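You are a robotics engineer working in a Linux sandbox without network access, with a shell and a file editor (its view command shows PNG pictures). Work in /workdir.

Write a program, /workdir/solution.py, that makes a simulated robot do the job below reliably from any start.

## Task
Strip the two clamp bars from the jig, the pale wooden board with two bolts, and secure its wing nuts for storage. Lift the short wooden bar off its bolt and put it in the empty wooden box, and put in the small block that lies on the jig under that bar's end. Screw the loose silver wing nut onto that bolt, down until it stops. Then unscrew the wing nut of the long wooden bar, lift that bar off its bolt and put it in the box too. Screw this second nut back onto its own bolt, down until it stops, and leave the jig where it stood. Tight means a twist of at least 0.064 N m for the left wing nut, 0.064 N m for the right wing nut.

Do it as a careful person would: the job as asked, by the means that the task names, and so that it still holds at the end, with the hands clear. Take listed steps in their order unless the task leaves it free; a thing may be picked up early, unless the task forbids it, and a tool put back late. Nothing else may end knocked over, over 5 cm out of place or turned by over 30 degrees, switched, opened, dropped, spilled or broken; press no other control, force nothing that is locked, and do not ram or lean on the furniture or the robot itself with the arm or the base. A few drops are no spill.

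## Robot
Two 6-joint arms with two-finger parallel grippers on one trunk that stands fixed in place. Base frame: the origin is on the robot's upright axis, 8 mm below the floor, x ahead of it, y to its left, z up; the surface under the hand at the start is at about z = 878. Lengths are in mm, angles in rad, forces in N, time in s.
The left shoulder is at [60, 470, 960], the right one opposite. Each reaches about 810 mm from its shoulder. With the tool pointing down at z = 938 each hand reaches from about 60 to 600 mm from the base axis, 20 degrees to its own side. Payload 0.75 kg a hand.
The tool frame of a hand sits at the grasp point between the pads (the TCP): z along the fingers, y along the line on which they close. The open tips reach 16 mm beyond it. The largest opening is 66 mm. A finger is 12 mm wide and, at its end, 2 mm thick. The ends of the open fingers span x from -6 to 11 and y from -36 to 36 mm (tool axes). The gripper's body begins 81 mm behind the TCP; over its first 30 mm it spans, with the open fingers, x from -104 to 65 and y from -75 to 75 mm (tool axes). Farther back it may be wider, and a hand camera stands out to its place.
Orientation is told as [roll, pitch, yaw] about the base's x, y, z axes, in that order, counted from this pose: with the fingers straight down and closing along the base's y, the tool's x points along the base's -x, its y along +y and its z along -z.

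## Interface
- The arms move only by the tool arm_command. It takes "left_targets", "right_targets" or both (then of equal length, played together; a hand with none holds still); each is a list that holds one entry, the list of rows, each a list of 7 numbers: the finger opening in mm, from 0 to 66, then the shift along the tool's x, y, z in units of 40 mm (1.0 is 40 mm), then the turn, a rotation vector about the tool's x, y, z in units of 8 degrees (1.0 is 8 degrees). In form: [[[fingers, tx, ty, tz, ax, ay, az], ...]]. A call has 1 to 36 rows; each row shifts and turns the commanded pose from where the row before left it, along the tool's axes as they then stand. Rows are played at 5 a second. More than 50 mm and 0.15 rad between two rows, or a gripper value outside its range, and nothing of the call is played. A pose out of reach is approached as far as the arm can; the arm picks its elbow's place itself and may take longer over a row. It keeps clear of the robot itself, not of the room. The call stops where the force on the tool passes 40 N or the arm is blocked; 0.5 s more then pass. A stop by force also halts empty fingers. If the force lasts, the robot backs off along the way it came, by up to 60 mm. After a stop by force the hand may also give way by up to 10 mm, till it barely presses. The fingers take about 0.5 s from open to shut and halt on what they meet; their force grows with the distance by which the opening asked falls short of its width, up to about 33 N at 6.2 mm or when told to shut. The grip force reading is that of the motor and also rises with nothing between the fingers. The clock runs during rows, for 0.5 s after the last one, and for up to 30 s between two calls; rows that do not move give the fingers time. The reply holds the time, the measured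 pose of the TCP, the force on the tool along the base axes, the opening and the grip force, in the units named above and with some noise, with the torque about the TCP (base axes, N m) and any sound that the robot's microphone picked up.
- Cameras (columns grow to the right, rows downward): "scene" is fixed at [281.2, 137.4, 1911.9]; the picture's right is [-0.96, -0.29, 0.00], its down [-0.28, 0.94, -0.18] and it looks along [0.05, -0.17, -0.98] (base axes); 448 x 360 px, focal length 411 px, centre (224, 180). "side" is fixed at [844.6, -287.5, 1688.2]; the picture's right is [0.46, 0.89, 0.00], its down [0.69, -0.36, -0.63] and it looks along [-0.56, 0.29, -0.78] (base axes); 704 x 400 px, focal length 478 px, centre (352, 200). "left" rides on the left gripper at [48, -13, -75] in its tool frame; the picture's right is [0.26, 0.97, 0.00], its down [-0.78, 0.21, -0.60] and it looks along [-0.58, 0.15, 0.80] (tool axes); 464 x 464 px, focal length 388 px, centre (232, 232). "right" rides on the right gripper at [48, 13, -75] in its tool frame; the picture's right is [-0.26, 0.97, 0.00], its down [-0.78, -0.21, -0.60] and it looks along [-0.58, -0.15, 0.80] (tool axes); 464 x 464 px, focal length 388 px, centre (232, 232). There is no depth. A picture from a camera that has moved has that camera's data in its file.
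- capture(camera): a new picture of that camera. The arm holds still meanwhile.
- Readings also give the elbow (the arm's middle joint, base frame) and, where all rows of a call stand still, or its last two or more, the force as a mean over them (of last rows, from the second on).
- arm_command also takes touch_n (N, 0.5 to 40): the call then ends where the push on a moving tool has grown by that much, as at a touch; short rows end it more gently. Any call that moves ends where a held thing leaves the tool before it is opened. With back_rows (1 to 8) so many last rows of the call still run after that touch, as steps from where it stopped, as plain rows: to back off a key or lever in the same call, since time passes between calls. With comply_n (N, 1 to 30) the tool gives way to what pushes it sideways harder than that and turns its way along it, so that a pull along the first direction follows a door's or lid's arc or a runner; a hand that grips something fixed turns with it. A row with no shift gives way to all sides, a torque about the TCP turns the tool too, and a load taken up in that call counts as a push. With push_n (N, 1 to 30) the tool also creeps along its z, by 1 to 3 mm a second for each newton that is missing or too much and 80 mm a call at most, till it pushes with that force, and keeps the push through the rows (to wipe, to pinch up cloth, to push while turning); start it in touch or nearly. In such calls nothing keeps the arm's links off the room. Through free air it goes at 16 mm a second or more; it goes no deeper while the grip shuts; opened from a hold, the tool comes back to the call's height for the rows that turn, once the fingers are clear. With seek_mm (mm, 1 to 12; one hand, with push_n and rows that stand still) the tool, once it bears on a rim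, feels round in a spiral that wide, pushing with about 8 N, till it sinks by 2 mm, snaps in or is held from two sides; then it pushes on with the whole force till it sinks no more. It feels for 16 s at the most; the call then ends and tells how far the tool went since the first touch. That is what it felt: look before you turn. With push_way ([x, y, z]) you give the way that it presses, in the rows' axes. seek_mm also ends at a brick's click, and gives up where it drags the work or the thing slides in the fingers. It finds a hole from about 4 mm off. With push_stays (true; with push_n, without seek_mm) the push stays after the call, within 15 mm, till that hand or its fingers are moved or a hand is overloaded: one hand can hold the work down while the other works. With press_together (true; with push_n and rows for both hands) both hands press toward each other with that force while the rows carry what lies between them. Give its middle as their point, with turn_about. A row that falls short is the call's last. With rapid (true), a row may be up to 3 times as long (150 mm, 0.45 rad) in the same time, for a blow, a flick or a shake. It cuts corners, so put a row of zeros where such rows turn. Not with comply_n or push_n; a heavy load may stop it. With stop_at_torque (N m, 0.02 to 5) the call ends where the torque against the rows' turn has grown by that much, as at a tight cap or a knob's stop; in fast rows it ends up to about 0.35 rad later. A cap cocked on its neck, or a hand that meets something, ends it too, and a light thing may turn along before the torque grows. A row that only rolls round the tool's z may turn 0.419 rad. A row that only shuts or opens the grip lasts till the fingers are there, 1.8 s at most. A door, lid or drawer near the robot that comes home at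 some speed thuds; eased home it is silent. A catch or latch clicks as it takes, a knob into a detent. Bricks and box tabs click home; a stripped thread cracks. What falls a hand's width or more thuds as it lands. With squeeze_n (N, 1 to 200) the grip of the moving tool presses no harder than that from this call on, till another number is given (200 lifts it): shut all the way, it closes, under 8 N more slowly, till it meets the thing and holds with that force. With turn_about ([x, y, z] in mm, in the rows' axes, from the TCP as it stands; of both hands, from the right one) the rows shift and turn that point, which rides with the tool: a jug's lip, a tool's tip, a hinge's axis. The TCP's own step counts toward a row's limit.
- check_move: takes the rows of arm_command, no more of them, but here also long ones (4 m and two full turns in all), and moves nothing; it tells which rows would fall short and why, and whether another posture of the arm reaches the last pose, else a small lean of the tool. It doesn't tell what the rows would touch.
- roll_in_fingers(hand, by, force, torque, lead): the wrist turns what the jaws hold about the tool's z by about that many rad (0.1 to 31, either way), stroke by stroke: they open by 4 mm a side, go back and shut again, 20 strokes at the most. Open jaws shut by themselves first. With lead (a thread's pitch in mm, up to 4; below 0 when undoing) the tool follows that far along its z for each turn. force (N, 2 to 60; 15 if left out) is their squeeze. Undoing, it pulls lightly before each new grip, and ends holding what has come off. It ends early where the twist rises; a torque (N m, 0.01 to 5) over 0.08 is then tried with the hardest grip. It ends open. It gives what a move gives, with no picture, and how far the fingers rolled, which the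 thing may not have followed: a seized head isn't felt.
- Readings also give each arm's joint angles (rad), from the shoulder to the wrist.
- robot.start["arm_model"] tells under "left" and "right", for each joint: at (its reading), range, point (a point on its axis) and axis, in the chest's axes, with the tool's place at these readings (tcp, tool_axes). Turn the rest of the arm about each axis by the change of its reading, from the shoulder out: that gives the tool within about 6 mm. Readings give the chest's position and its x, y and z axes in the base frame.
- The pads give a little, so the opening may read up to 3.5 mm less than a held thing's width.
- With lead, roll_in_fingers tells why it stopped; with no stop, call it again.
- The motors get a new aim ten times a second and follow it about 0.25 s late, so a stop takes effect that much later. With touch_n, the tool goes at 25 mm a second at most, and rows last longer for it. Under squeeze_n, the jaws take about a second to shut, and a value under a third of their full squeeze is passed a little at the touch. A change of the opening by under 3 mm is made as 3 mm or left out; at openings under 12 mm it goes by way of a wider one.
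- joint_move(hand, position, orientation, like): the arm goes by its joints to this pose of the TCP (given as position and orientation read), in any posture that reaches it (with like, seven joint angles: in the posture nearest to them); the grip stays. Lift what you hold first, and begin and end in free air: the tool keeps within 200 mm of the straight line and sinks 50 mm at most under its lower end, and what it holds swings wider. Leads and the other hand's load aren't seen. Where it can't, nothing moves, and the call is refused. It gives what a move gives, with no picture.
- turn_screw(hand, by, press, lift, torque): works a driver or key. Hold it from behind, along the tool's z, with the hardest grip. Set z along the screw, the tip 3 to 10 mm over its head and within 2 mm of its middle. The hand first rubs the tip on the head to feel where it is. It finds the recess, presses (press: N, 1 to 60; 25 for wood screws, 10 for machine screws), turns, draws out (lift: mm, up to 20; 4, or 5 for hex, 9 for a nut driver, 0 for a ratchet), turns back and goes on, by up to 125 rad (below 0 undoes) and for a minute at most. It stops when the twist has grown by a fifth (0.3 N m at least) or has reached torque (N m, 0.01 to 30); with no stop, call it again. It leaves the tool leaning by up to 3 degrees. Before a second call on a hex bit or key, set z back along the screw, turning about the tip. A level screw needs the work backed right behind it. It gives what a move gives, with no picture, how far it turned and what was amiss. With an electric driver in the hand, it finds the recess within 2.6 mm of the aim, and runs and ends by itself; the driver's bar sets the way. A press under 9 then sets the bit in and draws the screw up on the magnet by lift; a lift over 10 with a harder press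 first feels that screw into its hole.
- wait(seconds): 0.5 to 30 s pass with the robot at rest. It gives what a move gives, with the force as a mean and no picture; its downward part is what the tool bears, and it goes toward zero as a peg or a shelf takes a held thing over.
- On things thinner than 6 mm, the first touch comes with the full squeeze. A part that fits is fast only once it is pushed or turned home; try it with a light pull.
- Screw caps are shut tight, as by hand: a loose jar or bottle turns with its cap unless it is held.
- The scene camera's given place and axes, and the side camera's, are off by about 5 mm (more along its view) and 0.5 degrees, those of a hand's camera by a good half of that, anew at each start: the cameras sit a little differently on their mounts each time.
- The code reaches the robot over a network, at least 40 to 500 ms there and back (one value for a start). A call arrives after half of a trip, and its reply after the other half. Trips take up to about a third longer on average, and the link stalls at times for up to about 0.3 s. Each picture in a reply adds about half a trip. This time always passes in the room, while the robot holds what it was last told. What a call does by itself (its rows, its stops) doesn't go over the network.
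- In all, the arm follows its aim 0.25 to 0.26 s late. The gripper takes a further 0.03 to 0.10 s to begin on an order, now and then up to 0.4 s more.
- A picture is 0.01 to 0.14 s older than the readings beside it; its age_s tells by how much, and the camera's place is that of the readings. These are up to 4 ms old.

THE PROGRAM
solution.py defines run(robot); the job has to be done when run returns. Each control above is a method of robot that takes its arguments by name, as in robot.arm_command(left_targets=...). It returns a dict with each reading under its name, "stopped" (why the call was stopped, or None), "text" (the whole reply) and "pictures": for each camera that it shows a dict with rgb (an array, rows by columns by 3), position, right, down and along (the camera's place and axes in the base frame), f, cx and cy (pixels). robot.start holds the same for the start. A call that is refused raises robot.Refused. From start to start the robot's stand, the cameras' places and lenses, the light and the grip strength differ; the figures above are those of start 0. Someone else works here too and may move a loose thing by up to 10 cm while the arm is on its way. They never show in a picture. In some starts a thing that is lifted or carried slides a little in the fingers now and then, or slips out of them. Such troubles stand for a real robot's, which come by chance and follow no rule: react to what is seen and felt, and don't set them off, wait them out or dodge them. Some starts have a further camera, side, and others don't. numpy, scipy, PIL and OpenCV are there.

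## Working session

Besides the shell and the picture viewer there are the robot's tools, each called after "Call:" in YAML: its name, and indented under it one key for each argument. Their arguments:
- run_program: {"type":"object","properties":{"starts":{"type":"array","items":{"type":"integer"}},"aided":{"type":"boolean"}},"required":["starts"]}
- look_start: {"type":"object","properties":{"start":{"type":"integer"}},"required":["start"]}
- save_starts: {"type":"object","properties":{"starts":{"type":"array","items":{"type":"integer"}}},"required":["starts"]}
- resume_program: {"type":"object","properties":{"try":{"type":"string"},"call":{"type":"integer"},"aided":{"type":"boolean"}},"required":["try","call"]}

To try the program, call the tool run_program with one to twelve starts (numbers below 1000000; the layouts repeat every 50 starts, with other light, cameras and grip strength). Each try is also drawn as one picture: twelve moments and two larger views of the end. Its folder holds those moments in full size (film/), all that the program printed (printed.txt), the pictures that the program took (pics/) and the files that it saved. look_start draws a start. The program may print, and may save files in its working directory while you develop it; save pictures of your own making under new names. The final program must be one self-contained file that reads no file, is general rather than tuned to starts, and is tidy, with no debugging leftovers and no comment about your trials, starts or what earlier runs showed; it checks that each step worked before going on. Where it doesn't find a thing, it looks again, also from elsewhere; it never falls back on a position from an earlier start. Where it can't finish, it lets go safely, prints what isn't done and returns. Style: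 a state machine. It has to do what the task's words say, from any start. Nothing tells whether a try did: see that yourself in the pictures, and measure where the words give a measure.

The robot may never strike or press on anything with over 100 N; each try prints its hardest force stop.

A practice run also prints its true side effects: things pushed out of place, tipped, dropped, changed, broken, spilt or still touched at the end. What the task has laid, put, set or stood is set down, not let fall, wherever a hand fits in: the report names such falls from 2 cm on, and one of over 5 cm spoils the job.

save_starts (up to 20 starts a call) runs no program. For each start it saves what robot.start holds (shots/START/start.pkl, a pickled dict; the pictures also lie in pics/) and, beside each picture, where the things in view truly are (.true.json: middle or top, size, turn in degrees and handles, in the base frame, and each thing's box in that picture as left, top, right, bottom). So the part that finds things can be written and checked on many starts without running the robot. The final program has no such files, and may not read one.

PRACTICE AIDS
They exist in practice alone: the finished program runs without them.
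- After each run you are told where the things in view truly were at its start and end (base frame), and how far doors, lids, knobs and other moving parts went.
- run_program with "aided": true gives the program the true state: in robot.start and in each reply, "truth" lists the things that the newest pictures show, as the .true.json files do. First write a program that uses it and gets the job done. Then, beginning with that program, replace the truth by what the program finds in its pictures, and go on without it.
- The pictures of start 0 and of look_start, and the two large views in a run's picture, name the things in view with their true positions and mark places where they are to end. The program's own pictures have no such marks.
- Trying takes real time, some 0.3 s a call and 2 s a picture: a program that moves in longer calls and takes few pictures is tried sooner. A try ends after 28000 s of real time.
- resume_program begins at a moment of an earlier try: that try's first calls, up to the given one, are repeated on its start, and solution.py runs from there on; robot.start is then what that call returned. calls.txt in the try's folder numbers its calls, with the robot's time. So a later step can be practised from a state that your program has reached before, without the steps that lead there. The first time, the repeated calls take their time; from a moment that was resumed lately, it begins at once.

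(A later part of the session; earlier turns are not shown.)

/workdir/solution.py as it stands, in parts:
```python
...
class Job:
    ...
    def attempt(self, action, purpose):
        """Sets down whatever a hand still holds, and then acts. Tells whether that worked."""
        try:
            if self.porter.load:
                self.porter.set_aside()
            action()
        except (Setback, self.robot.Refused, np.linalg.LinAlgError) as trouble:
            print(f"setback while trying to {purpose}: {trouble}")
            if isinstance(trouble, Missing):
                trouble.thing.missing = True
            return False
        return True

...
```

```bash
cd /workdir; python - <<'E'
import glob
from PIL import Image, ImageDraw
ds=sorted(glob.glob('runs/056_start*'))
W,H=480,384
m=Image.new('RGB',(W*4,H*3))
for i,d in enumerate(ds):
    f=sorted(glob.glob(d+'/film/11_*'))[0]
    im=Image.open(f).convert('RGB').resize((W,H),Image.LANCZOS)
    ImageDraw.Draw(im).text((4,4),d[-3:],fill=(255,255,0))
    m.paste(im,(i%4*W,i//4*H))
m.save('/tmp/ends.png')
E
sed -n 1,90p solution.py; python -m pyflakes solution.py 2>&1 | head; awk 'length>120' solution.py | wc -l; grep -n -i -E "#.*(trial|start [0-9]|run [0-9]|earlier|debug|todo)" solution.py
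```

```text
"""Strips the two clamp bars from the jig, puts them in the box, and screws both wing nuts down.

Things are found by laying their shapes on the edges of a picture. Arm moves a hand to true poses, Bench keeps
track of what lies where, Porter carries things, Turner works a nut along its bolt, and Job is the state machine.
"""

import copy
from collections import Counter
from enum import Enum
from itertools import cycle

import cv2
import numpy as np
from scipy.ndimage import map_coordinates
from scipy.spatial import ConvexHull
from scipy.spatial.transform import Rotation

# ---------------------------------------------------------------- geometry
# Lengths are in mm and angles in rad. A pose is a 4 x 4 matrix.

UP = np.array([0.0, 0.0, 1.0])
SIDES = np.array([(1, 0), (-1, 0), (0, 1), (0, -1)])


def unit(vector):
    return vector / np.maximum(np.linalg.norm(vector, axis=-1, keepdims=True), 1e-12)


def wrap(angle, period=2 * np.pi):
    return (angle + period / 2) % period - period / 2


def turn(vector):
    return Rotation.from_rotvec(vector).as_matrix()


def turn_vector(rotation):
    return Rotation.from_matrix(rotation).as_rotvec()


def pose(place=(0, 0, 0), rotation=None):
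    matrix = np.eye(4)
    matrix[:3, 3] = place
    if rotation is not None:
        matrix[:3, :3] = rotation
    return matrix


def flat_pose(x, y, z, yaw=0.0):
    return pose((x, y, z), turn(UP * yaw))


def inverse(matrix):
    return pose(-matrix[:3, :3].T @ matrix[:3, 3], matrix[:3, :3].T)


def apply(matrix, points):
    return np.asarray(points, float) @ np.swapaxes(matrix[..., :3, :3], -1, -2) + (
        matrix[:3, 3] if matrix.ndim == 2 else matrix[:, None, :3, 3])


def raised(matrix, height):
    return pose(UP * height) @ matrix


def heading(matrix):
    return np.arctan2(matrix[1, 0], matrix[0, 0])


def nudged(matrix, steps):
    """The pose after a step (shift, turn about its origin) in base axes; steps may be a stack."""
    steps = np.asarray(steps, float)
    result = np.tile(matrix, steps.shape[:-1] + (1, 1))
    result[..., :3, :3] = turn(steps[..., 3:]) @ matrix[:3, :3]
    result[..., :3, 3] += steps[..., :3]
    return result


def gap(points, place, corners):
    """How near a set of points comes to the upright block round some corners that are given in a frame."""
    local = apply(inverse(place), points)
    return np.maximum(corners.min(0) - local, local - corners.max(0)).max(-1).min(-1)


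def step_between(start, end):
    return np.r_[end[:3, 3] - start[:3, 3], turn_vector(end[:3, :3] @ start[:3, :3].T)]


# ---------------------------------------------------------------- shapes

python3.13: No module named pyflakes
0
```

View /tmp/ends.png

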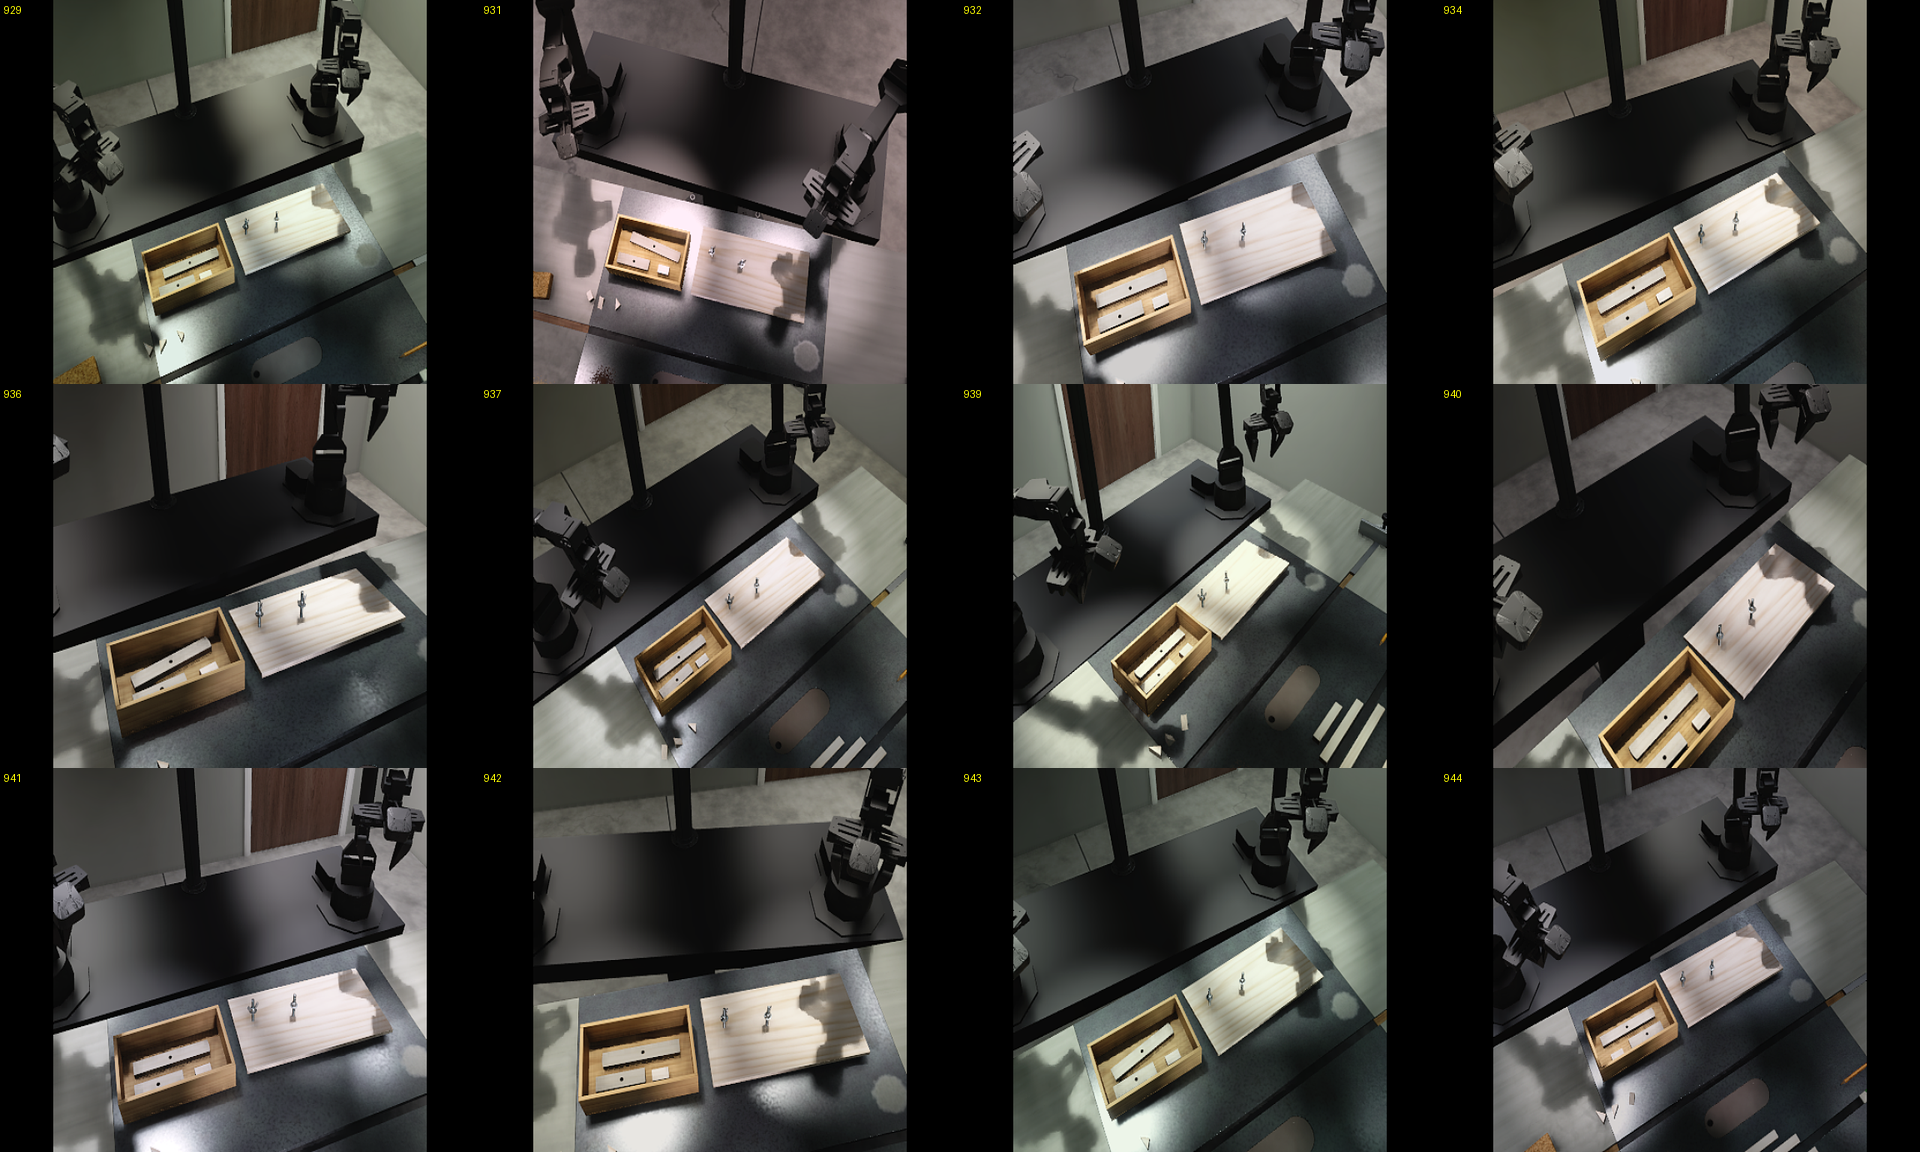

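```bash
cd /workdir; cmp solution.py runs/056_start944/solution.py && echo identical; grep -H -E "setback|not done" runs/05[46]_start*/printed.txt | sed 's#runs/##; s#/printed.txt##; s/setback while trying to//' | cut -c1-170 | uniq -c
```

```text
identical
      2 054_start904: put the long bar in the box: the long bar slipped out of the hand
      1 054_start904: screw the second nut back down: the left wing nut sits askew in the hand
      1 054_start913: screw the loose nut down: the right wing nut sits askew in the hand
      1 054_start916: screw the loose nut down: the right wing nut sits askew in the hand
      4 054_start916: screw the second nut back down: the left wing nut sits askew in the hand
      1 054_start922: screw the loose nut down: the right wing nut sits askew in the hand
      1 054_start922: put the long bar in the box: the long bar slipped out of the hand
      1 054_start922: screw the second nut back down: the left wing nut is no longer where it was
      1 054_start924: screw the second nut back down: the left wing nut sits askew in the hand
      1 054_start925: screw the loose nut down: the right wing nut has twisted in the hand
      1 054_start925: screw the loose nut down: the right wing nut slipped out of the hand
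      1 054_start925: screw the loose nut down: the right wing nut had to be tipped off its wing first
      1 054_start925: screw the loose nut down: the right wing nut is nowhere to be seen
      1 054_start925: screw the loose nut down: the right wing nut had to be tipped off its wing first
      3 054_start925: screw the loose nut down: the right wing nut is nowhere to be seen
      1 054_start925: screw the loose nut down: the right wing nut had to be slid clear first
      1 054_start925: screw the loose nut down: the right wing nut had to be tipped off its wing first
      1 054_start925:not done: screw the loose nut down
      1 054_start925:not done: unscrew the long bar's nut
      1 054_start925:not done: put the long bar in the box
      1 054_start925:not done: screw the second nut back down
      1 054_start925:not done: leave the jig where it stood
      1 056_start931: screw the second nut back down: the left wing nut sits askew in the hand
      1 056_start932: put the long bar in the box: the long bar slipped out of the hand
      1 056_start932: screw the second nut back down: the left wing nut sits askew in the hand
      1 056_start936: put the short bar in the box: the short bar slipped out of the hand
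      1 056_start936: screw the second nut back down: the left wing nut is not where it should be on its bolt
      1 056_start937: put the long bar in the box: the long bar is no longer where it was
      1 056_start939: screw the loose nut down: the right wing nut had to be tipped off its wing first
      1 056_start939: screw the second nut back down: the left wing nut sits askew in the hand
      1 056_start940: put the short bar in the box: the right hand was stopped in row 2 (right hand): the force on the tool passed its limit at 40 N (the readings are from after 
      2 056_start940: screw the second nut back down: the left wing nut sits askew in the hand
      1 056_start942: screw the loose nut down: no hand can get hold of the right wing nut
      1 056_start944: screw the loose nut down: the right wing nut sits askew in the hand
      1 056_start944: put the long bar in the box: the long bar is no longer where it was
```

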